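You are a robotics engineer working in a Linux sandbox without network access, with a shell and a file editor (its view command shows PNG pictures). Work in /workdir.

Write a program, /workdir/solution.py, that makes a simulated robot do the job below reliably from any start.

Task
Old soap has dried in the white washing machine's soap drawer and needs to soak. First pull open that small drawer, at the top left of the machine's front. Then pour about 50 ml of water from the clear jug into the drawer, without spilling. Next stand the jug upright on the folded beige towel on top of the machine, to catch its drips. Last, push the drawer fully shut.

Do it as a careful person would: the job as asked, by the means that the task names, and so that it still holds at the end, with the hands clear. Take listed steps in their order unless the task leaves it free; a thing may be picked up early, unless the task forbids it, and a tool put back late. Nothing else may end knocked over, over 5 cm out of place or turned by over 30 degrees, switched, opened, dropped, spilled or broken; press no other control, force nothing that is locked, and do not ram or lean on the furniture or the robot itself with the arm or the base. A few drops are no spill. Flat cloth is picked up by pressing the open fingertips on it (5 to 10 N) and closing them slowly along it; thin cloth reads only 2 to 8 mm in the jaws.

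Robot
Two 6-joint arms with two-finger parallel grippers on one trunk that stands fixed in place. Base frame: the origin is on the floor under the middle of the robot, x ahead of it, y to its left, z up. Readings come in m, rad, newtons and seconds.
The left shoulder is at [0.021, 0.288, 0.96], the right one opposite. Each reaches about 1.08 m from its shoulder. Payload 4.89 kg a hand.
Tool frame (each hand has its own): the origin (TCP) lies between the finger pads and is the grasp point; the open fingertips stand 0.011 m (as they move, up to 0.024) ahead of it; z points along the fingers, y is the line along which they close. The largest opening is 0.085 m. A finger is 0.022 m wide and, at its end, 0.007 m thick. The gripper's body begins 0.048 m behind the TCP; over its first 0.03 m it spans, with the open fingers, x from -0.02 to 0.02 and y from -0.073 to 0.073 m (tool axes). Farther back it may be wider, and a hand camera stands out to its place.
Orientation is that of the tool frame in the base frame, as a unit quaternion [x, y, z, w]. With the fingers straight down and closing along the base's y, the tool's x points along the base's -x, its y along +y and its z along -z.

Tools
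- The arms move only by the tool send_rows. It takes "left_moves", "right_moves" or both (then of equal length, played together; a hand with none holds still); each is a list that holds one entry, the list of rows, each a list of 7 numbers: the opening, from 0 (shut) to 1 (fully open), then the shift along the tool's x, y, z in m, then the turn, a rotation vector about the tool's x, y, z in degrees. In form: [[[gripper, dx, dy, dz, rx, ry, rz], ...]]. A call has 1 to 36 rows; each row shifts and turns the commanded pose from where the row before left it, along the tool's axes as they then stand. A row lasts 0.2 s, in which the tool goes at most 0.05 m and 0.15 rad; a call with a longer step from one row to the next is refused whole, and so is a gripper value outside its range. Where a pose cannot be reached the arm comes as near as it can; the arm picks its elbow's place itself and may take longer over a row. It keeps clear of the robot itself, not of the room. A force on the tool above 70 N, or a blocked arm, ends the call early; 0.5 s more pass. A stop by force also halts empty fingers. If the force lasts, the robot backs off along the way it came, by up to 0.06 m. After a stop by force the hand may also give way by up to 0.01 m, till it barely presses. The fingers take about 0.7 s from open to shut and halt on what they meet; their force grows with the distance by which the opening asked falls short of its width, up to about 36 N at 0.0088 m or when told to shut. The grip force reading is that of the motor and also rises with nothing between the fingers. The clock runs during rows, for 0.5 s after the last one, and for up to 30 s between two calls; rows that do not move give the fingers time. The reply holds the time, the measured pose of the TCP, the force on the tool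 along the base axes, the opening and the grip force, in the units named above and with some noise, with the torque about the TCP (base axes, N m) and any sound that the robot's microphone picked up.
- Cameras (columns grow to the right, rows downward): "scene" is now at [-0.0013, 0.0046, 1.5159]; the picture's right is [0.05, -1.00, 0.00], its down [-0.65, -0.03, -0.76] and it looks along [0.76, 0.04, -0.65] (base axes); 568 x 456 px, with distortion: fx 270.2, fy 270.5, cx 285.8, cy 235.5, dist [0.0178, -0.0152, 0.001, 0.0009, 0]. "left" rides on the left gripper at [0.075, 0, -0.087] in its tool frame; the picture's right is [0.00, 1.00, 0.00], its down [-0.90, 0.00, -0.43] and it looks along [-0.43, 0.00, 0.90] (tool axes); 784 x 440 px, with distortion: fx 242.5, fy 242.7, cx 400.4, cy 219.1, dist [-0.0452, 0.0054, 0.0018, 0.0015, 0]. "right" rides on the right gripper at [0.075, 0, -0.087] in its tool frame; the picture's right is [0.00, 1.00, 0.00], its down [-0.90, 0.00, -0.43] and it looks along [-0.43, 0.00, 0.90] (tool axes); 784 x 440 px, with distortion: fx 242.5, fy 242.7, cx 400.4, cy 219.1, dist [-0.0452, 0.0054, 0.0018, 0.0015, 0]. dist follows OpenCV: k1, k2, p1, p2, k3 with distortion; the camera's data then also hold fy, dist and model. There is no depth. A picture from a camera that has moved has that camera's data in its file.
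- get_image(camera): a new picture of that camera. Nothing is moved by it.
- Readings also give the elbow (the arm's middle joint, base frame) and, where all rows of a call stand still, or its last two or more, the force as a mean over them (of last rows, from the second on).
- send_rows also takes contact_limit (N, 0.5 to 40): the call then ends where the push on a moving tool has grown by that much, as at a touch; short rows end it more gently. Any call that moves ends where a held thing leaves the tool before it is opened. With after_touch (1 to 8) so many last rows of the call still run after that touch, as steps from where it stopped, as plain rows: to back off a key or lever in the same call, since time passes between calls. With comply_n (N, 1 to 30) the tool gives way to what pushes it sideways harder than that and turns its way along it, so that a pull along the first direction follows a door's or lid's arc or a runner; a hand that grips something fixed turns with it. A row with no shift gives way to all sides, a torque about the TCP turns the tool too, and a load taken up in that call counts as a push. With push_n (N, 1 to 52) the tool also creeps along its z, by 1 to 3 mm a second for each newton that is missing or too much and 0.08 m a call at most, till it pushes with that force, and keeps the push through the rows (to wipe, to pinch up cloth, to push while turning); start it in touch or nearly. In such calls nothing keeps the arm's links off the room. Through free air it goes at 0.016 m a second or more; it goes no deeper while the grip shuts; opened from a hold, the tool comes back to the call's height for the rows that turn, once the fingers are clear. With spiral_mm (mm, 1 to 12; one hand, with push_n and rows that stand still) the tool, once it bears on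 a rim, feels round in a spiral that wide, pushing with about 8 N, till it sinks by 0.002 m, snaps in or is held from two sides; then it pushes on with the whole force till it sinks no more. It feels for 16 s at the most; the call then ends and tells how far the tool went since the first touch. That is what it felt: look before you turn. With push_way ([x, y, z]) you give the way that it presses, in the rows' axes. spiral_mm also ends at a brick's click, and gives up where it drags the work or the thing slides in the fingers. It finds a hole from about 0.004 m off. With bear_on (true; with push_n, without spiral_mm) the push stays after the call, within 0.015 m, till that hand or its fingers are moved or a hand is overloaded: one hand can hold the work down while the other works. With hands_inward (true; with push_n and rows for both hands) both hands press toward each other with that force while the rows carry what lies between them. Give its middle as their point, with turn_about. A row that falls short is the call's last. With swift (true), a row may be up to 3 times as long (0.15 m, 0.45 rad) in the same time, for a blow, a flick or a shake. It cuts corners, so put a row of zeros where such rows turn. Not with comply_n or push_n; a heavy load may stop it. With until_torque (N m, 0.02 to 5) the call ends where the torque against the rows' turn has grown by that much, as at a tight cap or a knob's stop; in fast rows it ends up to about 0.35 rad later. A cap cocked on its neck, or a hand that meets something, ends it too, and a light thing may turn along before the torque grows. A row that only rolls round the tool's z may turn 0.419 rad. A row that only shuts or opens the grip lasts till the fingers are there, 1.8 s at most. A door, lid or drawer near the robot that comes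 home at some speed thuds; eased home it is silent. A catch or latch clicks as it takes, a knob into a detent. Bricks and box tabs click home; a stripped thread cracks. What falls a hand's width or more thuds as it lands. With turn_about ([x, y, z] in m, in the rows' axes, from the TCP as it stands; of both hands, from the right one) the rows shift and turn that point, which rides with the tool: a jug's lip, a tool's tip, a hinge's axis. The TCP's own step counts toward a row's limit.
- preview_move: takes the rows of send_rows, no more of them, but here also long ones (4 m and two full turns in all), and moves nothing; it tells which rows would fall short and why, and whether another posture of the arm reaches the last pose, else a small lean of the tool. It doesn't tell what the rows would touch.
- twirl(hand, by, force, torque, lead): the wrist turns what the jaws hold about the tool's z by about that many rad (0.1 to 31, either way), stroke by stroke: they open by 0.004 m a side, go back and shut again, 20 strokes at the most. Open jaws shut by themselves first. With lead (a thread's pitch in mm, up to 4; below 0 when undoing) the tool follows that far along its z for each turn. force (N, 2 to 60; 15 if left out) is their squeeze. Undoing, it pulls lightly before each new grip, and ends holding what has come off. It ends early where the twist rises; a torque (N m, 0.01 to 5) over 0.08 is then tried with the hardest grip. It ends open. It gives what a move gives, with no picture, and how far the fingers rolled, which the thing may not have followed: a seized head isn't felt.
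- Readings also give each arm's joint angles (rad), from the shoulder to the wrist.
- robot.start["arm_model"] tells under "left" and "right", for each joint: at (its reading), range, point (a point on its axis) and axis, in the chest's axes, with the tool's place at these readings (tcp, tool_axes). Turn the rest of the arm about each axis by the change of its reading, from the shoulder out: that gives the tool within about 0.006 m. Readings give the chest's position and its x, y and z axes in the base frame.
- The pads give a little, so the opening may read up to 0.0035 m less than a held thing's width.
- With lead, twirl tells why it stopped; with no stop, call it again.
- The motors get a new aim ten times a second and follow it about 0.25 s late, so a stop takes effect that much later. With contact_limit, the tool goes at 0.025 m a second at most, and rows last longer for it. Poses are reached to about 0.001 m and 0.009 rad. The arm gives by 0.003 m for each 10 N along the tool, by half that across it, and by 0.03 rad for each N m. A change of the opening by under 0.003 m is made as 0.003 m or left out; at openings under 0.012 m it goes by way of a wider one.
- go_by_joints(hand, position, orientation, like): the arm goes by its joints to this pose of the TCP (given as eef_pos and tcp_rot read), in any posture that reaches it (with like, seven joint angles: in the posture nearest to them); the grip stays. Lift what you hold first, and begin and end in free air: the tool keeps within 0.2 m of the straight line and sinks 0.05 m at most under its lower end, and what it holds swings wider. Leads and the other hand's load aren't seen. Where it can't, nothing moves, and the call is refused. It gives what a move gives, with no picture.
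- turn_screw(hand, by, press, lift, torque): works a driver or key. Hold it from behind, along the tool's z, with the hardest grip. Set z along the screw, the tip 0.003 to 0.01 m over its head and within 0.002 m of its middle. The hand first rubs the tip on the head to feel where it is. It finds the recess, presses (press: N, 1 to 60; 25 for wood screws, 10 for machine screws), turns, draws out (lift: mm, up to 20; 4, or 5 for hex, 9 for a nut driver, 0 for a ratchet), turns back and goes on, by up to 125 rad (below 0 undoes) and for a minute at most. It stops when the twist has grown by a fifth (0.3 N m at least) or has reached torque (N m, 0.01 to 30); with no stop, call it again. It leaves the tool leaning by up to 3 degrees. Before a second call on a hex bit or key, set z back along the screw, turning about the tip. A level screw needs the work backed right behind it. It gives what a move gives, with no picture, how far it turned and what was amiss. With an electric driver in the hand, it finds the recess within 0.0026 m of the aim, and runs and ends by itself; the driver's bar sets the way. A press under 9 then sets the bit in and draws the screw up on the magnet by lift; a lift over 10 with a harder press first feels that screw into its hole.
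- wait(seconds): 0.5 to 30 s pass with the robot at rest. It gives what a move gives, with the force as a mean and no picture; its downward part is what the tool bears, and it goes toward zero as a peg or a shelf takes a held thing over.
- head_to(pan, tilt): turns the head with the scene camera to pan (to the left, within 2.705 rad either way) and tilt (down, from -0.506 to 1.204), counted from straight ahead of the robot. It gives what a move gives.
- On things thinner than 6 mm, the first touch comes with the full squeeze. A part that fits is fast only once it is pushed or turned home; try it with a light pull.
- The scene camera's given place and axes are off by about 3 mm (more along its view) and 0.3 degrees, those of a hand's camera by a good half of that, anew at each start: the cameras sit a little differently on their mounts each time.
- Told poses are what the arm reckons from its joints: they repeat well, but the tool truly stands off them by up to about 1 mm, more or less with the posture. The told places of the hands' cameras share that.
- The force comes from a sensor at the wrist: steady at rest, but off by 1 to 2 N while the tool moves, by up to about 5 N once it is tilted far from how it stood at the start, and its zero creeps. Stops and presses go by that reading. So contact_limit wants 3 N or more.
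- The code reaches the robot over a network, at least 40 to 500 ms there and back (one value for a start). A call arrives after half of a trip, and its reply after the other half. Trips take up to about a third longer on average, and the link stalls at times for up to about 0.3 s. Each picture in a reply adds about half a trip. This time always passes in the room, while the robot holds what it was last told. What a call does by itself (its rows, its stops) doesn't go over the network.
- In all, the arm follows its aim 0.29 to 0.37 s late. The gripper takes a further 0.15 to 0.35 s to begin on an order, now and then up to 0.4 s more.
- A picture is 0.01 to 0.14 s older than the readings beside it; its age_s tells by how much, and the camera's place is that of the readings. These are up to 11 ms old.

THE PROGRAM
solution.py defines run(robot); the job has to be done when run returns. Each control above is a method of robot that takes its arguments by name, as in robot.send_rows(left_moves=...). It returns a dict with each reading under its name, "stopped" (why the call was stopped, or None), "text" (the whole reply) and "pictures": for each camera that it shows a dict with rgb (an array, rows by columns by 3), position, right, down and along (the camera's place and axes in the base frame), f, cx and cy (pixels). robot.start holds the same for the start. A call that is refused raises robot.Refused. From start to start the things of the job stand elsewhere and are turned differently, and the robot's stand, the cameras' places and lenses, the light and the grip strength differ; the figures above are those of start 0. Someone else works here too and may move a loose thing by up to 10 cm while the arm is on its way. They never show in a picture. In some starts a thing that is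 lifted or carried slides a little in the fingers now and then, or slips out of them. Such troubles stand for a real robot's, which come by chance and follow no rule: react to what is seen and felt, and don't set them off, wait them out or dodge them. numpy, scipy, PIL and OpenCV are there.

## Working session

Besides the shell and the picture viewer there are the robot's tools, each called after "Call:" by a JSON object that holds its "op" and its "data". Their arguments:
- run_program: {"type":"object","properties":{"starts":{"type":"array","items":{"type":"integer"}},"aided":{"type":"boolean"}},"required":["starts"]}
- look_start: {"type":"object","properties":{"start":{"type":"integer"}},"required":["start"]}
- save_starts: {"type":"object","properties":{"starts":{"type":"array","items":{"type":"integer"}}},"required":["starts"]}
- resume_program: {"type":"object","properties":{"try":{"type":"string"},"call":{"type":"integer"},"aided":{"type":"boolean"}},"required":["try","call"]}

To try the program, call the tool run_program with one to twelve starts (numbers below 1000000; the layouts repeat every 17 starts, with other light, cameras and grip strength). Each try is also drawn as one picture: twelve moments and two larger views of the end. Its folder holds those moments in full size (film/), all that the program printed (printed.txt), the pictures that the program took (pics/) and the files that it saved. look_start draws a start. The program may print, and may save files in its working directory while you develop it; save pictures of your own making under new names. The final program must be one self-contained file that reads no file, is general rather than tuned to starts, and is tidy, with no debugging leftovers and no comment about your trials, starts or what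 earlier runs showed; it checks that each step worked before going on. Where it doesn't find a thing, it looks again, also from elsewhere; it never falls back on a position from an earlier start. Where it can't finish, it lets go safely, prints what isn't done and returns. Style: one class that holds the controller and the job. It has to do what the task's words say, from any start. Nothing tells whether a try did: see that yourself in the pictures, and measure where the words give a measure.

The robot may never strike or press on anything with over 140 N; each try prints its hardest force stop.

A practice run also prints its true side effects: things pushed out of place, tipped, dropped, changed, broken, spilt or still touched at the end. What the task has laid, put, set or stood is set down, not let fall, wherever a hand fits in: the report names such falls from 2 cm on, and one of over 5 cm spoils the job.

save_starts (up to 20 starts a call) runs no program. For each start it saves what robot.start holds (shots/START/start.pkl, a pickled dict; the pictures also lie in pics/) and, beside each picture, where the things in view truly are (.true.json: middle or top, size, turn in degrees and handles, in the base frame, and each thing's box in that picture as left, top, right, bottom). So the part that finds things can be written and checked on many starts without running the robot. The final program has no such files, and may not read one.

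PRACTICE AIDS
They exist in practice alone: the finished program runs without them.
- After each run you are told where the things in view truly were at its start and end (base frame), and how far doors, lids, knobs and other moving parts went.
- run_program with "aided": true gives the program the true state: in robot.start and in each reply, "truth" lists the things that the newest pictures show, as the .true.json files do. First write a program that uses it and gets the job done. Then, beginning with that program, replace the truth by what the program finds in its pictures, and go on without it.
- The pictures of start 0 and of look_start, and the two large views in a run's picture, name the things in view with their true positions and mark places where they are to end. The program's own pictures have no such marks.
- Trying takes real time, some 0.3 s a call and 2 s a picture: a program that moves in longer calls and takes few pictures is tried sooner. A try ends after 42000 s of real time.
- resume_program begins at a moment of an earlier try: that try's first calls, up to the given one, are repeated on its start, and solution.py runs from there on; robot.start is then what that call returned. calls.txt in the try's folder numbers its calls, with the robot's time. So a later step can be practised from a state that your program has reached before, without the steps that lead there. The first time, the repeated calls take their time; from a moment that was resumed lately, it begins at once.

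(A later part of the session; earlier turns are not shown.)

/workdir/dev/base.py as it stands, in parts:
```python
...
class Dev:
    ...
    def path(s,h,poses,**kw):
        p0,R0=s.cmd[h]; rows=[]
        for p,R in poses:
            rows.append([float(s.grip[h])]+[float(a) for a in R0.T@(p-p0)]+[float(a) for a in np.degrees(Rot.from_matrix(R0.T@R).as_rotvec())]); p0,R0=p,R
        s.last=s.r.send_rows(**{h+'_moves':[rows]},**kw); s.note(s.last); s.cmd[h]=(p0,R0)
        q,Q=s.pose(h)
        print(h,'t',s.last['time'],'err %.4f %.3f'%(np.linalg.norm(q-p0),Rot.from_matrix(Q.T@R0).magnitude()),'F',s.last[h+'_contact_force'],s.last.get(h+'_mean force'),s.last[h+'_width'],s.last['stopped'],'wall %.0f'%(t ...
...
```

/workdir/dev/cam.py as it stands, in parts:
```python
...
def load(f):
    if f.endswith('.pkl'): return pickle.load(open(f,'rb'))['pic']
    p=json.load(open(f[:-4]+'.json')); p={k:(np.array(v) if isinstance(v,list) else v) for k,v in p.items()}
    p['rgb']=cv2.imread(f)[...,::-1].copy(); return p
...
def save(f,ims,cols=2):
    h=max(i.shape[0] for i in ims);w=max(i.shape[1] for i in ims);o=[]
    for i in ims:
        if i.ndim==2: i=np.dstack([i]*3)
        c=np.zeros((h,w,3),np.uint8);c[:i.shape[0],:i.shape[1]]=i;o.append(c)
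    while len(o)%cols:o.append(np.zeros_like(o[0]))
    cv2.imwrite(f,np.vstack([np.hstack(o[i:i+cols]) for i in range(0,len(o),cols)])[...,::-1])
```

```bash
cd /workdir/dev; cat p0_head.py p1_arm.py
```

```text
"""Open the soap drawer, pour 50 ml into it, stand the jug on the towel and shut the drawer.

Poses are 4x4 matrices, often stacked. The machine's frame lies on the floor under the grip of the
shut drawer, x into the machine and y to the left. The jug's lies in its foot, x toward the handle.
"""
from itertools import product

import cv2
import numpy as np
from scipy.spatial.transform import Rotation, Slerp

X, Y, Z = np.eye(3)
SIDE = {"left": 1, "right": -1}
JOINT_LOW = np.array([-2.967, -1.658, 0.25, -1.152, 0.2, -3.054])
JOINT_HIGH = np.array([2.967, 1.955, 2.862, 4.765, 2.94, 3.054])
HAND_CAMERA = np.array([0.075, 0.0, -0.087])

TOP = 0.85
TOWEL_TOP = 0.905
DRAWER_OUT = 0.18
JUG_HEIGHT, FOOT_RADIUS, RIM_RADIUS = 0.16, 0.0475, 0.0535


def shift(*offset):
    offset = np.stack(np.broadcast_arrays(*offset), -1) if len(offset) == 3 else np.asarray(offset[0])
    pose = np.tile(np.eye(4), offset.shape[:-1] + (1, 1))
    pose[..., :3, 3] = offset
    return pose


def turn(axis, angle):
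    pose = np.tile(np.eye(4), np.shape(angle) + (1, 1))
    first, second = (axis + 1) % 3, (axis + 2) % 3
    pose[..., first, first] = pose[..., second, second] = np.cos(angle)
    pose[..., second, first] = np.sin(angle)
    pose[..., first, second] = -np.sin(angle)
    return pose


def apply(pose, points):
    return np.asarray(points) @ np.swapaxes(pose[..., :3, :3], -1, -2) + pose[..., None, :3, 3]


def heading(pose):
    return np.arctan2(pose[..., 1, 0], pose[..., 0, 0])


def wrapped(angle):
    return (angle + np.pi) % (2 * np.pi) - np.pi


def pointing(pitch, bearing=0.0):
    """Tool turned to point pitch degrees below the level, with its camera underneath."""
    return turn(2, np.radians(bearing)) @ turn(1, np.radians(90 + np.asarray(pitch)))


def ring(radius, height, count):
    angle = np.linspace(0, 2 * np.pi, count + 1)
    return np.stack(np.broadcast_arrays(radius * np.cos(angle), radius * np.sin(angle), height), -1)


def grid(*ranges):
    return np.array(list(product(*ranges)), float)


inv = np.linalg.inv
norm = np.linalg.norm


class SoapDrawerJob:
    def __init__(self, robot):
        self.robot = robot
        self.state = robot.start
        self.aim = {hand: self.measured(hand) for hand in SIDE}
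        self.grip = {hand: 1.0 for hand in SIDE}
        self.random = np.random.default_rng(0)
        self.machine = self.jug = self.towel = self.bottle = None
        self.opening = 0.0
        self.holder = self.hold = None

    # ---- Arm model and clearances ----

    @staticmethod
    def links(hand, joints):
        """Poses along the arm, from the shoulder to the tool."""
        side, q = SIDE[hand], np.moveaxis(joints, -1, 0)
        mount = np.array([[-1, 0, 0, 0], [0, 0, -side, 0], [0, -side, 0, 0], [0, 0, 0, 1]])
        chain = [shift(0.06, 0.42 * side, 0.96) @ turn(2, -side * q[0]) @ shift(0, -0.138 * side, 0)]
        for link in (turn(1, q[1]) @ shift(0, 0, 0.425), shift(0, 0.131 * side, 0),
                     turn(1, q[2]) @ shift(0, 0, 0.392), shift(0, -0.127 * side, 0),
                     turn(1, -q[3]) @ shift(0.1, 0, 0),
                     turn(0, side * q[4]) @ turn(1, q[5]) @ mount @ shift(0, 0, 0.242)):
            chain.append(chain[-1] @ link)
        return chain

    @staticmethod
    def joints(hand, pose):
        """Joint angles in the arm's working posture; out of reach the elbow comes out straight."""
        side = SIDE[hand]
        wrist = pose[..., :3, 3] - 0.242 * pose[..., :3, 2] - [0.06, 0.42 * side, 0.96]
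        reach = np.sqrt(np.maximum(wrist[..., 0] ** 2 + wrist[..., 1] ** 2 - 0.134 ** 2, 0))
        swing = np.arctan2(wrist[..., 1], wrist[..., 0]) + np.arctan2(0.134 * side, reach)
        mount = np.array([[-1, 0, 0], [0, 0, -side], [0, -side, 0]])
        rest = side * (turn(2, -swing) @ pose)[..., :3, :3] @ mount
        pitch = np.arctan2(rest[..., 0, 1], rest[..., 2, 1])
        out, up = reach - 0.1 * np.cos(pitch), wrist[..., 2] + 0.1 * np.sin(pitch)
        elbow = np.arccos(np.clip((out ** 2 + up ** 2 - 0.425 ** 2 - 0.392 ** 2) / (2 * 0.425 * 0.392), -1, 1))
        shoulder = np.arctan2(out, up) - np.arctan2(0.392 * np.sin(elbow), 0.425 + 0.392 * np.cos(elbow))
        return np.stack([-side * swing, shoulder, elbow, wrapped(shoulder + elbow - pitch - 1.8) + 1.8,
                         np.arccos(np.clip(side * rest[..., 1, 1], -1, 1)),
                         np.arctan2(rest[..., 1, 0], -rest[..., 1, 2])], -1)

    def balls(self, hand, pose, grip):
        """Centres and radii of balls that cover the hand and the arm."""
        finger = 0.043 * grip + 0.004
        parts = np.array([[0, way * y, z, radius] for way in (1, -1) for y, z, radius in
                          ((finger, 0.008, 0.012), (finger + 0.004, -0.015, 0.015),
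                           (finger + 0.012, -0.04, 0.018), (finger / 2 + 0.028, -0.07, 0.022))]
                         + [[0.075, 0, -0.097, 0.03], [0.04, 0, -0.11, 0.03]]
                         + [[0, 0, -back, 0.045] for back in (0.1, 0.14, 0.18)])
        chain = [link[..., :3, 3] for link in self.links(hand, self.joints(hand, pose))]
        arm = [chain[i] + (chain[i + 1] - chain[i]) * part for i in (0, 2) for part in np.linspace(0, 1, 7)]
        arm = np.stack(arm + chain[4:6], -2)
        return (np.concatenate([apply(pose, parts[:, :3]), arm], -2),
                np.concatenate([parts[:, 3], np.full(arm.shape[-2], 0.065)]))

    @staticmethod
    def jug_points():
        wall = [ring(np.interp(z, [0, JUG_HEIGHT], [FOOT_RADIUS, RIM_RADIUS]), z, 12)[1:]
                for z in np.linspace(0, JUG_HEIGHT, 9)]
        return np.vstack(wall + [grid([0.098], [-0.015, 0.015], np.linspace(0.035, 0.147, 6))])

    def obstacles(self, skip):
        """Boxes (pose, low corner, high corner, rounding) of what the arms must keep clear of."""
        drawer = self.machine @ shift(-self.opening, 0, 0)
        boxes = [("machine", self.machine, (0.02, -0.49, 0), (0.6, 0.11, TOP), 0),
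                 ("door", self.machine, (-0.06, -0.45, 0), (0.1, 0.06, 0.68), 0),
                 ("dial", self.machine, (-0.008, -0.21, 0.75), (0.1, -0.16, 0.8), 0),
                 ("dryer", self.machine, (-0.02, -1.2, 0), (0.6, -0.5, 0.86), 0),
                 ("basket", self.machine, (0.12, -1.2, 0), (0.6, -0.59, 1.13), 0.06),
                 ("wall", self.machine, (0.6, -2, 0), (1, 2, 2), 0),
                 ("rack", self.machine, (0, 0.42, 0), (0.6, 1.2, 1.2), 0),
                 ("fridge", self.machine, (-0.7, 0.53, 0), (0, 1.2, 1.17), 0),
                 ("drawer", drawer, (0.03, -0.09, 0.73), (0.22, 0.082, 0.814), 0),
                 ("drawer", drawer, (0.021, -0.105, 0.73), (0.041, 0.105, 0.823), 0),
                 ("drawer", drawer, (0, -0.06, 0.741), (0.03, 0.06, 0.765), 0),
                 ("bottle", self.bottle, (-0.016, -0.053, -1), (0.016, 0.053, 0.23), 0.03),
                 ("bottle", self.bottle, (0, 0, -1), (0, 0, 0.285), 0.035),
                 ("towel", self.towel, (-0.1, -0.07, -1), (0.1, 0.07, TOWEL_TOP - TOP), 0.02),
                 ("jug", self.jug, (0, 0, -1), (0, 0, JUG_HEIGHT), RIM_RADIUS),
                 ("jug", self.jug, (0, 0, -1), (0.085, 0, 0.147), 0.013)]
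        return [box[1:] for box in boxes if box[0] not in skip and box[1] is not None]

    def distance(self, points, skip=()):
        """Distance of each point from the nearest obstacle, below zero inside one."""
        nearest = np.inf
        for pose, low, high, rounding in self.obstacles(skip):
            local = apply(inv(pose), points)
            over = np.maximum(low - local, local - high)
            aside = np.hypot(*np.moveaxis(np.maximum(over[..., :2], 0), -1, 0))
            aside += np.minimum(np.maximum(over[..., 0], over[..., 1]), 0) - rounding
            above = over[..., 2]
            nearest = np.minimum(nearest, np.hypot(np.maximum(aside, 0), np.maximum(above, 0))
                                 + np.minimum(np.maximum(aside, above), 0))
        return nearest

    def leeway(self, hand, pose, hold=None, skip=(), grip=None):
        """Room to spare at each tool pose, in m; a tenth of a joint's spare angle counts as well."""
        grip = (self.grip[hand] if hold is None else 0.45) if grip is None else grip
        skip = skip if hold is None else (*skip, "jug")
        other = "left" if hand == "right" else "right"
        joints = self.joints(hand, pose)
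        centres, radii = self.balls(hand, pose, grip)
        others = self.balls(other, self.aim[other], self.grip[other])[0]
        spare = [0.1 * np.minimum(joints - JOINT_LOW, JOINT_HIGH - joints).min(-1),
                 centres[..., -1, 0] - 0.22,
                 norm(centres[..., None, :] - others[8:], axis=-1).min((-1, -2)) - 0.16,
                 (self.distance(centres, skip) - radii).min(-1)]
        if hold is not None:
            spare.append(self.distance(apply(pose @ inv(hold), self.jug_points()), skip).min(-1))
        return np.min(spare, 0)

    # ---- Moving ----

    def measured(self, hand):
        pose = shift(self.state[hand + "_eef_pos"])
        pose[:3, :3] = Rotation.from_quat(self.state[hand + "_tcp_rot"]).as_matrix()
        return pose

    @staticmethod
    def paced(poses, stride=0.04, spin=0.13, eased=False):
        """Poses, one for each row, along the straight legs between the given ones."""
        poses = np.array(poses)
        turns = Rotation.from_matrix(poses[:, :3, :3])
        effort = np.maximum(norm(np.diff(poses[:, :3, 3], axis=0), axis=1) / stride,
                            (turns[:-1].inv() * turns[1:]).magnitude() / spin)
        marks = np.concatenate([[0], np.cumsum(effort + 1e-6)])
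        part = np.linspace(0, 1, int(np.ceil(marks[-1] * (1.5 if eased else 1))) + 1)[1:]
        at = np.minimum(part * part * (3 - 2 * part) if eased else part, 1) * marks[-1]
        rows = shift(*[np.interp(at, marks, poses[:, axis, 3]) for axis in range(3)])
        rows[:, :3, :3] = Slerp(marks, turns)(at).as_matrix()
        return rows

    def play(self, hand, poses, **options):
        """Sends one row for each pose. Tells whether a touch that was asked for ended the move."""
        for first in range(0, len(poses), 36):
            part = np.array([self.aim[hand], *poses[first:first + 36]])
            steps = inv(part[:-1]) @ part[1:]
            rows = np.column_stack([np.full(len(steps), self.grip[hand]), steps[:, :3, 3],
                                    Rotation.from_matrix(steps[:, :3, :3]).as_rotvec(degrees=True)])
            self.state = self.robot.send_rows(**{hand + "_moves": [rows.tolist()]}, **options)
            stopped, reached = self.state["stopped"], self.measured(hand)
            miss = inv(reached) @ part[-1]
            short = norm(miss[:3, 3]) > 0.015 or Rotation.from_matrix(miss[:3, :3]).magnitude() > 0.08
            self.aim[hand] = reached if stopped or short else part[-1]
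            if stopped and "contact_limit" in options and "asked" in stopped:
                return True
            if stopped or short:
                raise RuntimeError(f"the {hand} arm stopped short ({stopped or 'out of reach'})")
        return False

    def slide(self, hand, *goals, stride=0.04, spin=0.13, eased=False, **options):
        return self.play(hand, self.paced([self.aim[hand], *goals], stride, spin, eased), **options)

    def set_grip(self, hand, opening):
        self.grip[hand] = opening
        self.play(hand, [self.aim[hand]] * 5)

    def route(self, hand, goal):
        """A clear way for the empty hand, straight in the joints or by up to two places between."""
        ends = np.array([self.aim[hand], goal])
        wanted = np.minimum(self.leeway(hand, ends) - 0.004, 0.025)
        start, end = self.joints(hand, ends)
        for attempt in range(300):
            stops = [start, end]
            if attempt:
                spread = min(0.25, 0.03 + 0.004 * attempt)
                stops[1:1] = [self.joints(hand, shift(self.random.normal([-spread / 4, 0, spread], spread / 2))
                                          @ self.links(hand, start + (end - start) * part)[-1])
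                              for part in np.sort(self.random.random(1 + attempt % 2))]
            legs = [np.linspace(a, b, 2 + int(np.abs(b - a).max() / 0.04)) for a, b in zip(stops, stops[1:])]
            poses = self.links(hand, np.vstack(legs))[-1]
            from_ends = norm(poses[:, None, :3, 3] - ends[:, :3, 3], axis=-1)
            if np.all(self.leeway(hand, poses) >= np.minimum(0.025, (wanted + 0.1 * from_ends).min(1))):
                return [*poses[1:-1], goal]
        raise RuntimeError(f"the {hand} arm has no clear way")

    def travel(self, hand, goal):
        self.slide(hand, *self.route(hand, goal))

    @staticmethod
    def rest_pose(hand):
        return shift(0.36, 0.55 * SIDE[hand], 1.28) @ pointing(90)

    def carry_route(self, hand, hold, start, goal):
        """Tool poses that take the upright jug from start to goal clear of everything, or None."""
        wanted = min(0.015, self.leeway(hand, np.array([start, goal]) @ hold, hold).min() - 0.003)
        short_turn = wrapped(heading(goal) - heading(start))
        front = apply(self.machine, [[0.06, -0.08, 0]])[0]
        for spin, height, detour, span in product((short_turn, short_turn - np.copysign(2 * np.pi, short_turn)),
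                                                  (0, TOWEL_TOP + 0.025, TOWEL_TOP + 0.07), (0, 1),
                                                  ((0, 1), (0.5, 1), (0, 0.5))):
            part = np.linspace(0, 1, 41)
            ends = np.array([start[:3, 3], goal[:3, 3]])
            middle = front if detour else ends.mean(0)
            across = shift(*[np.interp(part, [0, 0.5, 1], [ends[0, i], middle[i], ends[1, i]]) for i in (0, 1)],
                           max(height, *ends[:, 2]))
            across = across @ turn(2, heading(start) + spin * np.interp(part, span, [0, 1]))
            poses = np.array([start, *across, goal]) @ hold
            if self.leeway(hand, self.paced(poses, 0.015, 0.07), hold).min() >= wanted:
                return poses
        return None
```

```bash
cd /workdir/dev; cat p2_plan.py p4_tmp.py p5_job.py
```

```text
    # ---- Planning the jug's way ----

    @staticmethod
    def pinch(angle, side, lean):
        """Tool pose in the jug's frame that pinches the wall under the rim, angle degrees off the handle."""
        return (turn(2, np.radians(angle)) @ shift(0.0513, 0, 0.144) @ turn(1, 0.037)
                @ turn(2, -side * np.pi / 2) @ pointing(90 - lean))

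    def pouring(self, hold, swing, tilt):
        """Poses of the jug tilted by these degrees, its lip low over the drawer's wide compartment."""
        lip = shift(-0.057, np.interp(tilt, [0, 30, 48], [-0.06, 0.005, 0.028]),
                    np.interp(tilt, [0, 20, 30, 40, 50, 56, 60, 65, 70, 80],
                              [1.04, 0.995, 0.96, 0.91, 0.87, 0.86, 0.854, 0.847, 0.842, 0.836]))
        return (self.machine @ lip @ turn(2, np.radians(90 + swing)) @ turn(1, -np.radians(tilt))
                @ shift(RIM_RADIUS, 0, -JUG_HEIGHT) @ turn(2, -np.arctan2(hold[1, 3], hold[0, 3])))

    def best_swing(self, hold):
        """The pouring direction, in degrees off square to the drawer, and the leeway it leaves."""
        swings = np.array([0, -10, 10, -20, 20])
        tilts = np.array([0, 15, 30, 40, 50, 60, 68, 76])
        poses = np.array([self.pouring(hold, swing, tilts) for swing in swings]) @ hold
        room = np.minimum(self.leeway("right", poses, hold, ("drawer",)).min(1),
                          0.012 + self.leeway("right", poses, hold).min(1))
        best = np.argmax(np.minimum(room, 0.018) - 1e-4 * np.abs(swings))
        return swings[best], room[best]

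    def landings(self, hand, hold, start, spots):
        """Upright poses of the jug just over these spots that the hand reaches, the handiest first."""
        turns = np.radians(np.arange(-180, 180, 15))
        poses = (shift(spots)[:, None] @ turn(2, heading(start) + turns)).reshape(-1, 4, 4)
        tools = shift(0, 0, 0.025) @ poses @ hold
        room = np.minimum(self.leeway(hand, tools, hold),
                          self.leeway(hand, poses @ hold @ shift(0, 0, -0.07), skip=("jug",), grip=0.45))
        merit = np.minimum(room, 0.02) - 0.002 * np.tile(np.abs(turns), len(spots))
        merit -= 0.1 * norm(poses[:, :3, 3] - spots[0], axis=1)
        return [shift(0, 0, 0.025) @ poses[i] for i in np.argsort(-merit) if room[i] > 0.008]

    def landing_route(self, hand, hold, start, spots):
        for goal in self.landings(hand, hold, start, spots)[:6]:
            poses = self.carry_route(hand, hold, start, goal)
            if poses is not None:
                return poses
        return None

    def towel_spots(self):
        return self.towel[:3, 3] + [[0, 0, TOWEL_TOP - TOP], [-0.012, -0.008, TOWEL_TOP - TOP]]

    def near_spots(self):
        """Free places at the front of the machine's top."""
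        spots = apply(self.machine, grid([0.1, 0.14], [-0.06, -0.02, -0.1, 0.02, -0.15, -0.2], [TOP]))
        room = self.distance(spots + 0.03 * Z, ("machine", "drawer", "dial", "jug"))
        return spots[room > min(0.08, room.max() - 0.01)]

    def pinches(self, hand, widest):
        """Pinches on the standing jug that this hand reaches, the handiest first."""
        angles = [way * angle for way in (1, -1) for angle in range(40, widest + 1, 10)]
        choices = grid(angles, [1, -1], [4, 14, 24] if widest < 180 else [4, 14, 24, 34])
        holds = self.pinch(*choices.T)
        stages = np.array([self.jug @ holds, self.jug @ holds @ shift(0, 0, -0.07), shift(0, 0, 0.03) @ self.jug @ holds])
        room = self.leeway(hand, stages, skip=("jug",), grip=0.45).min(0)
        facing = heading(self.jug) + np.radians(choices[:, 0]) - heading(self.machine)
        merit = (np.minimum(room, 0.035) - 3e-4 * np.abs(choices[:, 2] - 14) - 1e-4 * np.abs(np.abs(choices[:, 0]) - 65)
                 - 0.004 * np.abs(wrapped(facing - np.pi / 2)) + 0.004 * choices[:, 1])
        return [holds[i] for i in np.argsort(-merit) if room[i] > 0.008]

    def plan_pinch(self, to_pour):
        """A pinch with which the right hand can do the rest of the job, or None."""
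        lifted = shift(0, 0, 0.025) @ self.jug
        for hold in self.pinches("right", 120 if to_pour else 180):
            start = lifted
            if to_pour:
                swing, room = self.best_swing(hold)
                start = self.pouring(hold, swing, 0)
                if room < 0.012 or self.carry_route("right", hold, lifted, start) is None:
                    continue
            if self.landing_route("right", hold, start, self.towel_spots()) is not None:
                return hold
        return None

    def plan_fetch(self):
        """A hand and a pinch that bring the jug to the front of the machine."""
        for hand in SIDE:
            for hold in self.pinches(hand, 180)[:12]:
                if self.landing_route(hand, hold, shift(0, 0, 0.025) @ self.jug, self.near_spots()) is not None:
                    return hand, hold
        raise RuntimeError("neither hand reaches the jug")

    def look(self, camera):
        return self.robot.get_image(camera=camera)["pictures"][camera]

    @staticmethod
    def viewpoint(target, distance, slope, bearing):
        """Tool pose whose camera looks down at the target by slope degrees, clear of the fingers."""
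        return (shift(target) @ pointing(slope, bearing) @ shift(0, 0, -distance)
                @ turn(1, np.radians(7)) @ shift(-HAND_CAMERA))

    def look_at(self, hand, target, bearing):
        """A hand camera's picture of the target from about this bearing."""
        choices = grid([0.26, 0.32, 0.39, 0.47], [60, 50, 40], bearing + np.array([0, -15, 15]))
        poses = np.array([self.viewpoint(target, *choice) for choice in choices])
        clear = np.flatnonzero(self.leeway(hand, poses, grip=1.0) > 0.025)
        if not len(clear):
            return None
        self.grip[hand] = 1.0
        self.travel(hand, poses[clear[0]])
        return self.look(hand)

    # ---- The drawer ----

    def in_machine(self, hand):
        return (inv(self.machine) @ self.measured(hand))[:3, 3]

    def pull_by_grip(self):
        """Pinches the drawer's grip and draws it out as far as the trunk leaves room for the wrist."""
        level = pointing(2, 15) @ turn(2, -np.pi / 2)
        before = self.machine @ shift(-self.opening - 0.04, 0, 0.7545) @ level
        inward = self.machine[:3, 0]
        self.grip["right"] = 0.55
        self.travel("right", before)
        if not self.slide("right", shift(0.06 * inward) @ before, contact_limit=4):
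            self.slide("right", before)
            return
        self.slide("right", shift(-0.004 * inward) @ self.aim["right"])
        self.set_grip("right", 0)
        if 0.015 < self.state["right_width"] < 0.035:
            wrist = (self.aim["right"] @ shift(0, 0, -0.242))[0, 3]
            pull = np.clip(wrist - 0.252, 0.05, 0.085)
            self.slide("right", shift(-pull * inward) @ self.aim["right"], stride=0.01)
            self.opening += pull
        self.set_grip("right", 0.55)
        clear = shift(-0.028 * inward) @ self.aim["right"]
        self.slide("right", clear, shift(0.1 * Z) @ clear, shift(0.15 * Z) @ clear @ turn(0, -0.3))

    def pull_by_wall(self):
        """Hooks the shut fingers behind the drawer's front and draws it the rest of the way."""
        def at(opening, height):
            return self.machine @ shift(0.057 - opening, 0.039, height) @ pointing(85)

        self.grip["right"] = 0
        self.travel("right", at(self.opening - 0.01, 0.92))
        self.slide("right", at(self.opening - 0.01, 0.87))
        if not self.slide("right", at(self.opening - 0.01, 0.818), contact_limit=5):
            self.slide("right", at(DRAWER_OUT, 0.818), stride=0.01)
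            self.slide("right", at(DRAWER_OUT - 0.012, 0.818))
            self.opening = DRAWER_OUT
        self.slide("right", shift(0.1 * Z) @ self.aim["right"])

    def open_drawer(self):
        for _ in range(6):
            if self.opening < 0.055:
                self.pull_by_grip()
            else:
                self.pull_by_wall()
            self.inspect_drawer()
            if self.opening > DRAWER_OUT - 0.015:
                return
        raise RuntimeError("the drawer does not come out")

    def shut_drawer(self):
        def at(depth):
            return self.machine @ shift(depth, 0, 0.806) @ pointing(60)

        for _ in range(3):
            self.grip["right"] = 0
            self.travel("right", shift(0.06 * Z) @ at(-self.opening - 0.03))
            self.slide("right", at(-self.opening - 0.03))
            self.slide("right", at(-0.012), stride=0.016, eased=True)
            for _ in range(4):
                self.slide("right", at(0.02), stride=0.003, contact_limit=10)
                if self.in_machine("right")[0] > -0.003:
                    break
            self.opening = 0.0
            self.slide("right", at(-0.05), shift(0.06 * Z) @ at(-0.06))
            self.inspect_drawer()
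            if self.opening < 0.004:
                return
        raise RuntimeError("the drawer does not go home")

    # ---- The jug ----

    def weight(self, hand):
        self.state = self.robot.wait(seconds=0.5)
        return -self.state[hand + "_mean force"][2]

    def take(self, hand, hold):
        """Pinches the jug and lifts it a little. Tells whether it hangs in the hand."""
        planned = self.jug
        self.grip[hand] = 0.45
        self.travel(hand, planned @ hold @ shift(0, 0, -0.07))
        if not self.jug_still_there(hand):
            return False
        self.slide(hand, self.jug @ hold @ shift(0, 0, -0.05))
        if self.slide(hand, self.jug @ hold, contact_limit=4) or not self.jug_still_there(hand):
            self.withdraw(hand)
            return False
        self.slide(hand, self.jug @ hold)
        self.empty_weight = self.weight(hand)
        self.set_grip(hand, 0)
        self.holder, self.hold = hand, hold
        self.slide(hand, shift(0.025 * Z) @ self.aim[hand], stride=0.01)
        if self.weight(hand) - self.empty_weight < 1.5:
            self.release()
            return False
        self.check_hold()
        return True

    def withdraw(self, hand):
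        self.slide(hand, self.aim[hand] @ shift(0, 0, -0.07), stride=0.025)

    def release(self):
        hand = self.holder
        self.jug = shift(*self.held_jug()[:2, 3], TOP) @ turn(2, heading(self.held_jug()))
        self.holder = self.hold = None
        self.set_grip(hand, 0.45)
        self.withdraw(hand)

    def held_jug(self):
        return self.aim[self.holder] @ inv(self.hold)

    def carry(self, poses):
        if poses is None:
            raise RuntimeError("there is no clear way for the jug")
        self.slide(self.holder, *poses, stride=0.035, spin=0.11, eased=True)

    def set_down(self):
        """Lowers the jug till what is under it bears its weight, and lets go."""
        hand = self.holder
        full = self.weight(hand)
        self.slide(hand, shift(-0.012 * Z) @ self.aim[hand], stride=0.006)
        self.slide(hand, shift(-0.09 * Z) @ self.aim[hand], stride=0.003, contact_limit=3)
        for _ in range(5):
            if full - self.weight(hand) > 3.5:
                break
            self.slide(hand, shift(-0.002 * Z) @ self.aim[hand])
        self.release()

    def fetch(self):
        """Brings a jug that stands too far off for the right hand to the front of the machine."""
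        self.rest()
        hand, hold = self.plan_fetch()
        if self.take(hand, hold):
            self.carry(self.landing_route(hand, self.hold, self.held_jug(), self.near_spots()))
            self.set_down()
        self.travel(hand, self.rest_pose(hand))

    def pick_up(self, to_pour):
        for _ in range(6):
            self.find_jug()
            hold = self.plan_pinch(to_pour)
            if hold is None:
                self.fetch()
            elif self.take("right", hold):
                return
        raise RuntimeError("the jug could not be picked up")

    def pour(self):
        self.pick_up(True)
        swing = self.best_swing(self.hold)[0]
        self.carry(self.carry_route("right", self.hold, self.held_jug(), self.pouring(self.hold, swing, 0)))
        self.check_hold()

    def stand_on_towel(self):
        self.find_towel()
        self.carry(self.landing_route("right", self.hold, self.held_jug(), self.towel_spots()))
        self.check_hold()
        self.set_down()
        self.check_stand()

    def rest(self):
        for hand in SIDE:
            self.travel(hand, self.rest_pose(hand))

    def run(self):
        self.survey()
        self.open_drawer()
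        self.pour()
        self.stand_on_towel()
        self.shut_drawer()
        self.rest()
```

```bash
cd /workdir/dev; cat w_data.py vis.py m1.py cam.py lay.py
```

```text
import pickle, time
np.set_printoptions(precision=4, suppress=True, linewidth=200)
class Dev(SoapDrawerJob):
    def __init__(s, robot):
        super().__init__(robot); s.T={}; s.n=0; s.tag=''; s.t0=time.time(); s.note(robot.start)
    def note(s, rep):
        for t in rep.get('truth') or []: s.T[t['name']]=t
    def play(s, hand, poses, **kw):
        try: r=super().play(hand, poses, **kw)
        finally:
            st=s.state; print('  %s t%.1f w%.0f n%d'%(hand,st['time'],time.time()-s.t0,len(poses)), s.in_machine(hand) if s.machine is not None else '', 'F',st[hand+'_contact_force'],'w',st[hand+'_width'],kw,(st['stopped'] or '')[:70],[l for l in st['text'].split('\n') if 'ound' in l] or '')
        return r
    def look(s, camera):
        rep=s.robot.get_image(camera=camera); s.note(rep); s.n+=1; p=rep['pictures'][camera]
        pickle.dump(dict(pic=p,truth=dict(s.T),state={k:v for k,v in s.state.items() if k!='pictures'},aim=dict(s.aim),grip=dict(s.grip),hold=s.hold,holder=s.holder,machine=s.machine,opening=s.opening,jug=s.jug,towel=s.towel,bottle=s.bottle),open('shot_%02d_%s_%s.pkl'%(s.n,s.tag,camera),'wb'))
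        return p
    def true_jug(s):
        j=s.T['water jug']; return shift(*j['centre'][:2],TOP)@turn(2,np.radians(j['yaw']+180))@shift(-0.0195,0,0)
    def true_towel(s):
        t=s.T['folded hand towel']; return shift(*t['centre'][:2],TOP)@turn(2,np.radians(t['yaw']))
    def survey(s):
        for h in SIDE: s.slide(h,shift(0,0,1.28-s.aim[h][2,3])@s.aim[h],s.rest_pose(h))
        s.tag='survey'; p=s.look('scene'); print(list(s.T))
        dr=s.T['washing machine soap drawer']; ax=np.array(dr['axis']); s.machine=shift(*dr['handles'][0][:2],0)@turn(2,np.arctan2(-ax[1],-ax[0]))
        s.jug=s.true_jug(); s.towel=s.true_towel()
        rgb=p['rgb'].astype(float); m=(rgb[...,2]>1.5*rgb[...,1]+8)&(rgb[...,0]>1.15*rgb[...,1]+4)
        v,u=np.nonzero(m); d=np.array(p['along'])+(np.median(u)-p['cx'])/p['f']*np.array(p['right'])+(np.median(v)-p['cy'])/p['f']*np.array(p['down'])
        o=apply(inv(s.machine),[p['position']])[0]; d=s.machine[:3,:3].T@d; s.bottle=s.machine@shift(0.41,(o+d*(0.38-o[0])/d[0])[1],TOP)
        s.inspect_drawer()
    def inspect_drawer(s):
        s.tag='drawer'; s.grip['right']=1
        s.travel('right',s.machine@s.viewpoint([-0.06,-0.03,0.82],0.3,58,0)); s.look('right')
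        s.opening=s.T['washing machine soap drawer']['now']; print('opening',s.opening)
    def find_jug(s):
        s.tag='jug'; s.jug=s.true_jug(); c=s.jug[:3,3]+0.08*Z
        for b in (50,-5): s.look_at('right',c,b)
        s.jug=s.true_jug()
    def jug_still_there(s,hand):
        s.tag='near'; s.look(hand); j=s.true_jug(); moved=norm(j[:3,3]-s.jug[:3,3]); s.jug=j; print('moved',moved); return moved<0.01
    def check_hold(s):
        s.tag='held'; s.look(s.holder); print(s.T['water jug'], 'weight',s.weight(s.holder)-s.empty_weight, 'believed',s.held_jug()[:3,3])
    def find_towel(s):
        s.tag='towel'; s.look('scene'); s.towel=s.true_towel()
    def check_stand(s):
        s.tag='stand'; s.look('right'); s.look_at('right',s.jug[:3,3]+0.1*Z,10); print(s.T['water jug'],s.T['folded hand towel'])
def run(robot):
    d=Dev(robot); d.run(); d.tag='end'; d.look('scene'); print('.'*1500)
import numpy as np, cv2
from cam import proj
def sample(image,uv):
    flat=uv.reshape(-1,2).astype(np.float32); n=len(flat)
    flat=np.concatenate([flat,np.zeros((-n%1024,2),np.float32)]).reshape(-1,1024,2)
    v=cv2.remap(image,flat,None,cv2.INTER_LINEAR,borderMode=cv2.BORDER_CONSTANT)
    return v.reshape((-1,)+image.shape[2:])[:n].reshape(uv.shape[:-1]+image.shape[2:])
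def slopes(p,blur,floor=0.01):
    g=np.log(p['rgb'].astype(np.float32).mean(2)+12)
    g=cv2.GaussianBlur(g,(0,0),blur)
    s=np.dstack([cv2.Sobel(g,cv2.CV_32F,1,0),cv2.Sobel(g,cv2.CV_32F,0,1)])*blur/8
    e=cv2.GaussianBlur((s*s).sum(2),(0,0),2.5*blur)
    return s/np.sqrt(e+floor**2)[...,None]
def across(p,field,a,b):
    u,v=proj(p,a),proj(p,b); t=v-u; t/=np.linalg.norm(t,axis=-1,keepdims=True)+1e-9
    g=sample(field,(u+v)/2)
    return g[...,0]*t[...,1]-g[...,1]*t[...,0]
def climb(score,guess,spread,rounds=12,count=200):
    rng=np.random.default_rng(0); mean=np.array(guess,float); cov=np.diag(np.square(spread))
    for _ in range(rounds):
        c=rng.multivariate_normal(mean,cov,count); c[0]=mean
        best=c[np.argsort(-score(c))[:count//10]]
        d=best-mean; cov=0.2*cov+0.8*d.T@d/len(d); mean=best.mean(0)
    return mean,score(mean[None])[0]
def place(params,pts):
    c,s=np.cos(params[:,2:3]),np.sin(params[:,2:3])
    return np.stack([params[:,:1]+c*pts[...,0]-s*pts[...,1],params[:,1:2]+s*pts[...,0]+c*pts[...,1],np.broadcast_to(pts[...,2],(len(params),pts.shape[-2]))],-1)
def chop(lines,step):
    A=[];B=[];I=[]
    for i,(a,b) in enumerate(lines):
        n=max(1,int(round(np.linalg.norm(np.subtract(a,b))/step))); q=np.linspace(a,b,n+1); A.append(q[:-1]);B.append(q[1:]);I+=[i]*n
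    return np.vstack(A),np.vstack(B),np.array(I)
import sys,time; sys.path.insert(0,'/workdir/dev')
from cam import *; from lay import *; from vis import *
F,Lf,Rt,Bk,T,Bo=0.022,0.109,-0.485,0.568,0.849,0.03
LINES=[((F,Lf,T),(F,Lf,Bo)),((F,Lf,Bo),(F,Rt,Bo)),((F,Rt,Bo),(F,Rt,T)),((F,Rt,T),(Bk,Rt,T)),((Bk,Rt,T),(Bk,Lf,T)),((Bk,Lf,T),(F,Lf,T)),((F,Lf,T),(F,Rt,T)),
 ((F,-0.314,0.816),(F,-0.462,0.816)),((F,-0.462,0.786),(F,-0.314,0.786))]
A,B,I=chop(LINES,0.04)
G=np.stack(np.meshgrid(np.arange(0.4,0.95,0.02),np.arange(-0.3,0.45,0.02),np.radians(np.arange(-21,22,3))),-1).reshape(-1,3)
for n in range(17):
    m=mframe(layout(n)); t0=time.time()
    P=[load('shots/%d/pics/000_%s.png'%(n,c)) for c in('scene','left','right')]
    def sc(ps,blur):
        f=[slopes(p,blur) for p in ps]
        return lambda c: sum(across(p,g,place(c,A),place(c,B)).mean(1) for p,g in zip(ps,f))/len(ps)
    s=sc(P[:1],3)(G); k=np.argmax(s); far=np.linalg.norm(G[:,:2]-G[k,:2],axis=1)>0.06
    a,sa=climb(sc(P[:1],1.5),G[k],[0.012,0.012,0.03])
    b,sb=climb(sc(P,1.2),a,[0.006,0.006,0.015])
    K=[1000,1000,57.3]
    print(n,'%.2f %.2f'%(s[k],s[far].max()),((a-m)*K).round(1),'%.2f'%sa,((b-m)*K).round(1),'%.2f'%sb,'%.1f'%(time.time()-t0), np.array([across(P[0],slopes(P[0],1.5),place(a[None],A),place(a[None],B))[0][I==i].mean() for i in range(len(LINES))]).round(1))
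import numpy as np, cv2, pickle, json
np.set_printoptions(precision=4, suppress=True, linewidth=200)
def load(f):
    if f.endswith('.pkl'): return pickle.load(open(f,'rb'))['pic']
    p=json.load(open(f[:-4]+'.json')); p={k:(np.array(v) if isinstance(v,list) else v) for k,v in p.items()}
    p['rgb']=cv2.imread(f)[...,::-1].copy(); return p
def proj(p,X):
    X=np.asarray(X,float)-p['position']
    z=X@p['along']; x=X@p['right']/z; y=X@p['down']/z
    k1,k2,p1,p2,k3=p['dist']; r=x*x+y*y; g=1+k1*r+k2*r*r+k3*r**3
    return np.stack([p['f']*(x*g+2*p1*x*y+p2*(r+2*x*x))+p['cx'],p['fy']*(y*g+p1*(r+2*y*y)+2*p2*x*y)+p['cy']],-1)
def ray(p,uv):
    K=np.array([[p['f'],0,p['cx']],[0,p['fy'],p['cy']],[0,0,1]])
    n=cv2.undistortPointsIter(np.array(uv,float).reshape(-1,1,2),K,np.array(p['dist'],float),None,None,(3,30,1e-9))[:,0]
    d=n[:,:1]*p['right']+n[:,1:]*p['down']+p['along']
    return (d/np.linalg.norm(d,axis=1,keepdims=True)).reshape(np.shape(uv)[:-1]+(3,))
def tri(obs):
    A=np.zeros((3,3));b=np.zeros(3)
    for p,uv in obs:
        d=ray(p,uv);M=np.eye(3)-np.outer(d,d);A+=M;b+=M@p['position']
    X=np.linalg.solve(A,b); return X,[np.round(proj(p,X)-uv,1).tolist() for p,uv in obs]
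def rect(p,o,u,v,nu,nv,res):
    a,b=np.meshgrid(np.arange(nu),np.arange(nv))
    X=np.array(o)+a[...,None]*res*np.array(u)+b[...,None]*res*np.array(v)
    uv=proj(p,X).astype(np.float32)
    return cv2.remap(p['rgb'],uv[...,0],uv[...,1],cv2.INTER_CUBIC)
def crop(p,x0,y0,x1,y1,k=4):
    im=cv2.resize(p['rgb'][y0:y1,x0:x1],None,fx=k,fy=k,interpolation=cv2.INTER_CUBIC)
    for x in range((x0//20+1)*20,x1,20):
        cv2.line(im,(int((x-x0+.5)*k),0),(int((x-x0+.5)*k),8),(255,0,0),1); cv2.putText(im,str(x),(int((x-x0)*k)-10,20),0,0.4,(255,0,0),1)
    for y in range((y0//20+1)*20,y1,20):
        cv2.line(im,(0,int((y-y0+.5)*k)),(8,int((y-y0+.5)*k)),(255,0,0),1); cv2.putText(im,str(y),(10,int((y-y0)*k)+5),0,0.4,(255,0,0),1)
    return im
def save(f,ims,cols=2):
    h=max(i.shape[0] for i in ims);w=max(i.shape[1] for i in ims);o=[]
    for i in ims:
        if i.ndim==2: i=np.dstack([i]*3)
        c=np.zeros((h,w,3),np.uint8);c[:i.shape[0],:i.shape[1]]=i;o.append(c)
    while len(o)%cols:o.append(np.zeros_like(o[0]))
    cv2.imwrite(f,np.vstack([np.hstack(o[i:i+cols]) for i in range(0,len(o),cols)])[...,::-1])
import json,glob,pickle,numpy as np
def layout(n):
    T={}
    for f in glob.glob('/workdir/shots/%d/pics/*.true.json'%n):
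        for t in json.load(open(f))['things']: T[t['name']]=t
    return T
def mframe(T):
    dr=T['washing machine soap drawer']; H=np.array(dr['handles'][0]); c=np.array(dr['centre'])
    ax=np.array(dr['axis']); ax/=np.linalg.norm(ax); H=H-ax*dr['now']
    return np.array([H[0],H[1],np.arctan2(-ax[1],-ax[0])])
if __name__=='__main__':
  for n in range(17):
    T=layout(n); m=mframe(T); c,s=np.cos(m[2]),np.sin(m[2])
    def L(p): d=np.array(p[:2])-m[:2]; return np.array([c*d[0]+s*d[1],-s*d[0]+c*d[1]]).round(3)
    o='%2d M %.3f %.3f %5.1f z%.3f'%(n,m[0],m[1],np.degrees(m[2]),T['washing machine soap drawer']['handles'][0][2])
    j=T['water jug']; a=np.radians(j['yaw']); C=np.array(j['centre'][:2])+0.024*np.array([np.cos(a),np.sin(a)])
    o+=' jug %s %s h%4.0f %s'%(C.round(3),L(C),(j['yaw']+360)%360-180,j['size'])
    for k in T:
        if k not in('water jug','washing machine soap drawer'): o+=' | %s %s %s y%4.0f'%(k[:6],T[k]['centre'],L(T[k]['centre']),T[k].get('yaw',0)-np.degrees(m[2]))
    print(o)
    st=pickle.load(open('/workdir/shots/%d/start.pkl'%n,'rb'))
    print('      ',st['left_eef_pos'],st['right_eef_pos'],st['head pan, tilt'])
```

```bash
cd /workdir; python3 dev/lay.py; nproc; free -g; ls shots/0 shots/0/pics start0/pics pics | head -60
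```

```text
 0 M 0.583 0.076  -4.6 z0.751 jug [0.741 0.008] [ 0.163 -0.055] h  95 [0.155, 0.107, 0.16] | folded [0.75, -0.25, 0.878] [ 0.192 -0.312] y-145
       [0.4433, 0.1665, 1.2231] [0.5131, -0.2261, 1.2256] [0.054, 0.703]
 1 M 0.580 0.143   6.9 z0.751 jug [0.798 0.116] [ 0.213 -0.053] h  99 [0.155, 0.107, 0.16] | folded [0.786, -0.084, 0.878] [ 0.177 -0.25 ] y  15
       [0.4965, 0.2613, 1.2103] [0.4632, -0.101, 1.2033] [-0.113, 0.799]
 2 M 0.642 0.012  -6.9 z0.751 jug [ 0.782 -0.161] [ 0.16  -0.155] h 129 [0.155, 0.107, 0.16] | folded [0.793, -0.41, 0.878] [ 0.201 -0.401] y  -0 | washin [0.623, -0.328, 0.76] [ 0.022 -0.34 ] y   7 | washin [0.611, -0.433, 0.76] [ 0.023 -0.445] y   7
       [0.4522, 0.1407, 1.2245] [0.5917, -0.3738, 1.1837] [-0.188, 0.621]
 3 M 0.606 0.097  -0.0 z0.751 jug [0.757 0.11 ] [0.151 0.013] h  69 [0.155, 0.107, 0.16] | folded [0.78, -0.229, 0.878] [ 0.174 -0.326] y-153 | microw [0.491, 0.673, 1.045] [-0.115  0.576] y   0 | washin [0.62, -0.088, 0.776] [ 0.014 -0.185] y   0 | washin [0.629, -0.243, 0.76] [ 0.023 -0.34 ] y   0 | microw [0.491, 0.673, 0.948] [-0.115  0.576] y   0 | aired  [0.736, 0.693, 1.188] [0.13  0.596] y   0
       [0.5327, 0.295, 1.1558] [0.5331, -0.1721, 1.1663] [0.01, 0.675]
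 4 M 0.620 0.033  -4.6 z0.751 jug [0.782 0.026] [0.162 0.006] h-163 [0.155, 0.107, 0.16] | folded [0.752, -0.302, 0.878] [ 0.158 -0.323] y  34 | washin [0.615, -0.308, 0.76] [ 0.022 -0.34 ] y   5 | washin [0.619, -0.153, 0.776] [ 0.014 -0.185] y   5 | washin [0.606, -0.412, 0.76] [ 0.022 -0.445] y   5 | microw [0.552, 0.617, 1.045] [-0.114  0.577] y   5
       [0.5252, 0.1954, 1.1338] [0.568, -0.2839, 1.1266] [-0.054, 0.813]
 5 M 0.627 0.177   1.7 z0.751 jug [0.765 0.104] [ 0.136 -0.077] h-125 [0.155, 0.107, 0.16] | folded [0.803, -0.239, 0.878] [ 0.163 -0.421] y-180 | washin [0.66, -0.162, 0.76] [ 0.023 -0.34 ] y  -2 | washin [0.647, -0.008, 0.776] [ 0.014 -0.186] y  -2 | washin [0.664, -0.267, 0.76] [ 0.024 -0.445] y  -2
       [0.5663, 0.278, 1.1818] [0.5426, -0.1414, 1.1675] [0.031, 0.785]
 6 M 0.609 0.159  -0.0 z0.751 jug [0.866 0.141] [ 0.257 -0.018] h-171 [0.155, 0.107, 0.16] | folded [0.813, -0.141, 0.878] [ 0.204 -0.3  ] y  65 | washin [0.623, -0.026, 0.776] [ 0.014 -0.185] y   0 | washin [0.631, -0.181, 0.76] [ 0.022 -0.34 ] y   0 | washin [0.631, -0.286, 0.76] [ 0.022 -0.445] y   0 | microw [0.494, 0.735, 1.045] [-0.115  0.576] y   0
       [0.5212, 0.3074, 1.1316] [0.5456, -0.129, 1.1591] [0.065, 0.611]
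 7 M 0.563 0.154   5.8 z0.751 jug [0.669 0.131] [ 0.104 -0.033] h -46 [0.155, 0.107, 0.16] | folded [0.758, -0.212, 0.878] [ 0.157 -0.384] y -79 | washin [0.596, -0.029, 0.776] [ 0.014 -0.185] y  -6 | washin [0.621, -0.182, 0.76] [ 0.024 -0.34 ] y  -6 | washin [0.632, -0.286, 0.76] [ 0.024 -0.445] y  -6
       [0.5003, 0.2526, 1.1895] [0.55, -0.1087, 1.1393] [-0.155, 0.696]
 8 M 0.667 0.122  -5.7 z0.751 jug [0.822 0.086] [ 0.158 -0.02 ] h 139 [0.155, 0.107, 0.16] | folded [0.793, -0.217, 0.878] [ 0.159 -0.325] y  59 | washin [0.656, -0.219, 0.76] [ 0.023 -0.34 ] y   6 | washin [0.663, -0.064, 0.776] [ 0.015 -0.185] y   6 | washin [0.646, -0.323, 0.76] [ 0.023 -0.445] y   6
       [0.5189, 0.2113, 1.1666] [0.5227, -0.2028, 1.1498] [0.028, 0.773]
 9 M 0.642 0.090  -4.6 z0.751 jug [0.87  0.075] [0.228 0.004] h-162 [0.155, 0.107, 0.16] | folded [0.829, -0.175, 0.878] [ 0.208 -0.249] y 155 | washin [0.641, -0.095, 0.776] [ 0.014 -0.184] y   5 | washin [0.637, -0.251, 0.76] [ 0.022 -0.34 ] y   5 | microw [0.572, 0.674, 1.045] [-0.116  0.577] y   5
       [0.5552, 0.2464, 1.1734] [0.5424, -0.1415, 1.1602] [-0.166, 0.745]
10 M 0.618 0.119   2.3 z0.751 jug [0.881 0.03 ] [ 0.259 -0.099] h-179 [0.155, 0.107, 0.16] | folded [0.778, -0.237, 0.878] [ 0.146 -0.362] y-116 | washin [0.654, -0.22, 0.76] [ 0.022 -0.34 ] y  -2 | washin [0.64, -0.065, 0.776] [ 0.015 -0.185] y  -2 | washin [0.659, -0.325, 0.76] [ 0.023 -0.445] y  -2
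       [0.5153, 0.2219, 1.1495] [0.5228, -0.2006, 1.1262] [-0.042, 0.89]
11 M 0.630 0.045  -4.6 z0.751 jug [0.858 0.077] [0.225 0.05 ] h-178 [0.155, 0.107, 0.16] | folded [0.748, -0.3, 0.878] [ 0.145 -0.334] y  88 | washin [0.624, -0.296, 0.76] [ 0.021 -0.34 ] y   5 | washin [0.628, -0.141, 0.776] [ 0.013 -0.186] y   5
       [0.5235, 0.2016, 1.1968] [0.4955, -0.2616, 1.181] [-0.15, 0.745]
12 M 0.732 0.127   5.8 z0.751 jug [0.966 0.124] [ 0.232 -0.027] h-116 [0.155, 0.107, 0.16] | folded [0.907, -0.181, 0.878] [ 0.143 -0.324] y -13 | washin [0.764, -0.056, 0.776] [ 0.013 -0.185] y  -6
       [0.5068, 0.2415, 1.2245] [0.5358, -0.1655, 1.1318] [0.056, 0.688]
13 M 0.610 0.090  -0.6 z0.751 jug [0.76  0.136] [0.15  0.048] h-165 [0.155, 0.107, 0.16] | folded [0.815, -0.165, 0.878] [ 0.208 -0.253] y-103 | washin [0.621, -0.096, 0.776] [ 0.013 -0.186] y   1
       [0.5054, 0.2408, 1.2015] [0.4616, -0.1087, 1.1857] [0.002, 0.651]
14 M 0.620 0.155   2.9 z0.751 jug [0.717 0.137] [ 0.096 -0.023] h  13 [0.155, 0.107, 0.16] | folded [0.805, -0.083, 0.878] [ 0.173 -0.247] y-175
       [0.5326, 0.2869, 1.1992] [0.4527, -0.1405, 1.2075] [-0.052, 0.761]
15 M 0.568 0.180   2.9 z0.751 jug [0.755 0.038] [ 0.18  -0.152] h  34 [0.155, 0.107, 0.16] | folded [0.75, -0.169, 0.878] [ 0.164 -0.358] y-180
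       [0.466, 0.3116, 1.1836] [0.3814, -0.0719, 1.2318] [0.072, 0.829]
16 M 0.621 0.153   4.6 z0.751 jug [0.832 0.165] [ 0.211 -0.004] h-137 [0.155, 0.107, 0.16] | folded [0.81, -0.144, 0.878] [ 0.165 -0.311] y 117 | microw [0.46, 0.718, 1.045] [-0.115  0.576] y  -5
       [0.505, 0.3164, 1.208] [0.4586, -0.1199, 1.2066] [-0.014, 0.852]
2
               total        used        free      shared  buff/cache   available
Mem:               3           0           3           0           0           3
Swap:              0           0           0
pics:
a.png
b.png
m0.png
m1.png
m2.png

shots/0:
pics
start.pkl

shots/0/pics:
000_left.json
000_left.png
000_left.true.json
000_right.json
000_right.png
000_right.true.json
000_scene.json
000_scene.png
000_scene.true.json

start0/pics:
000_left.json
000_left.png
000_right.json
000_right.png
000_scene.json
000_scene.png
```

```bash
cd /workdir; cat > dev/show.py <<'E'
import sys,glob; sys.path.insert(0,'/workdir/dev')
from cam import *
out=sys.argv[1]; cols=int(sys.argv[2]); ims=[]
for f in sys.argv[3:]:
    p=load(f); im=p['rgb'].copy(); cv2.putText(im,f.split('runs/')[-1],(5,15),0,0.45,(255,0,0),1); ims.append(im)
save(out,ims,cols)
E
python3 dev/show.py /tmp/a.png 2 runs/010_start18/shot_0{1,2,4,5,6,7,8,9}*.pkl
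```

```text
(no output)
```

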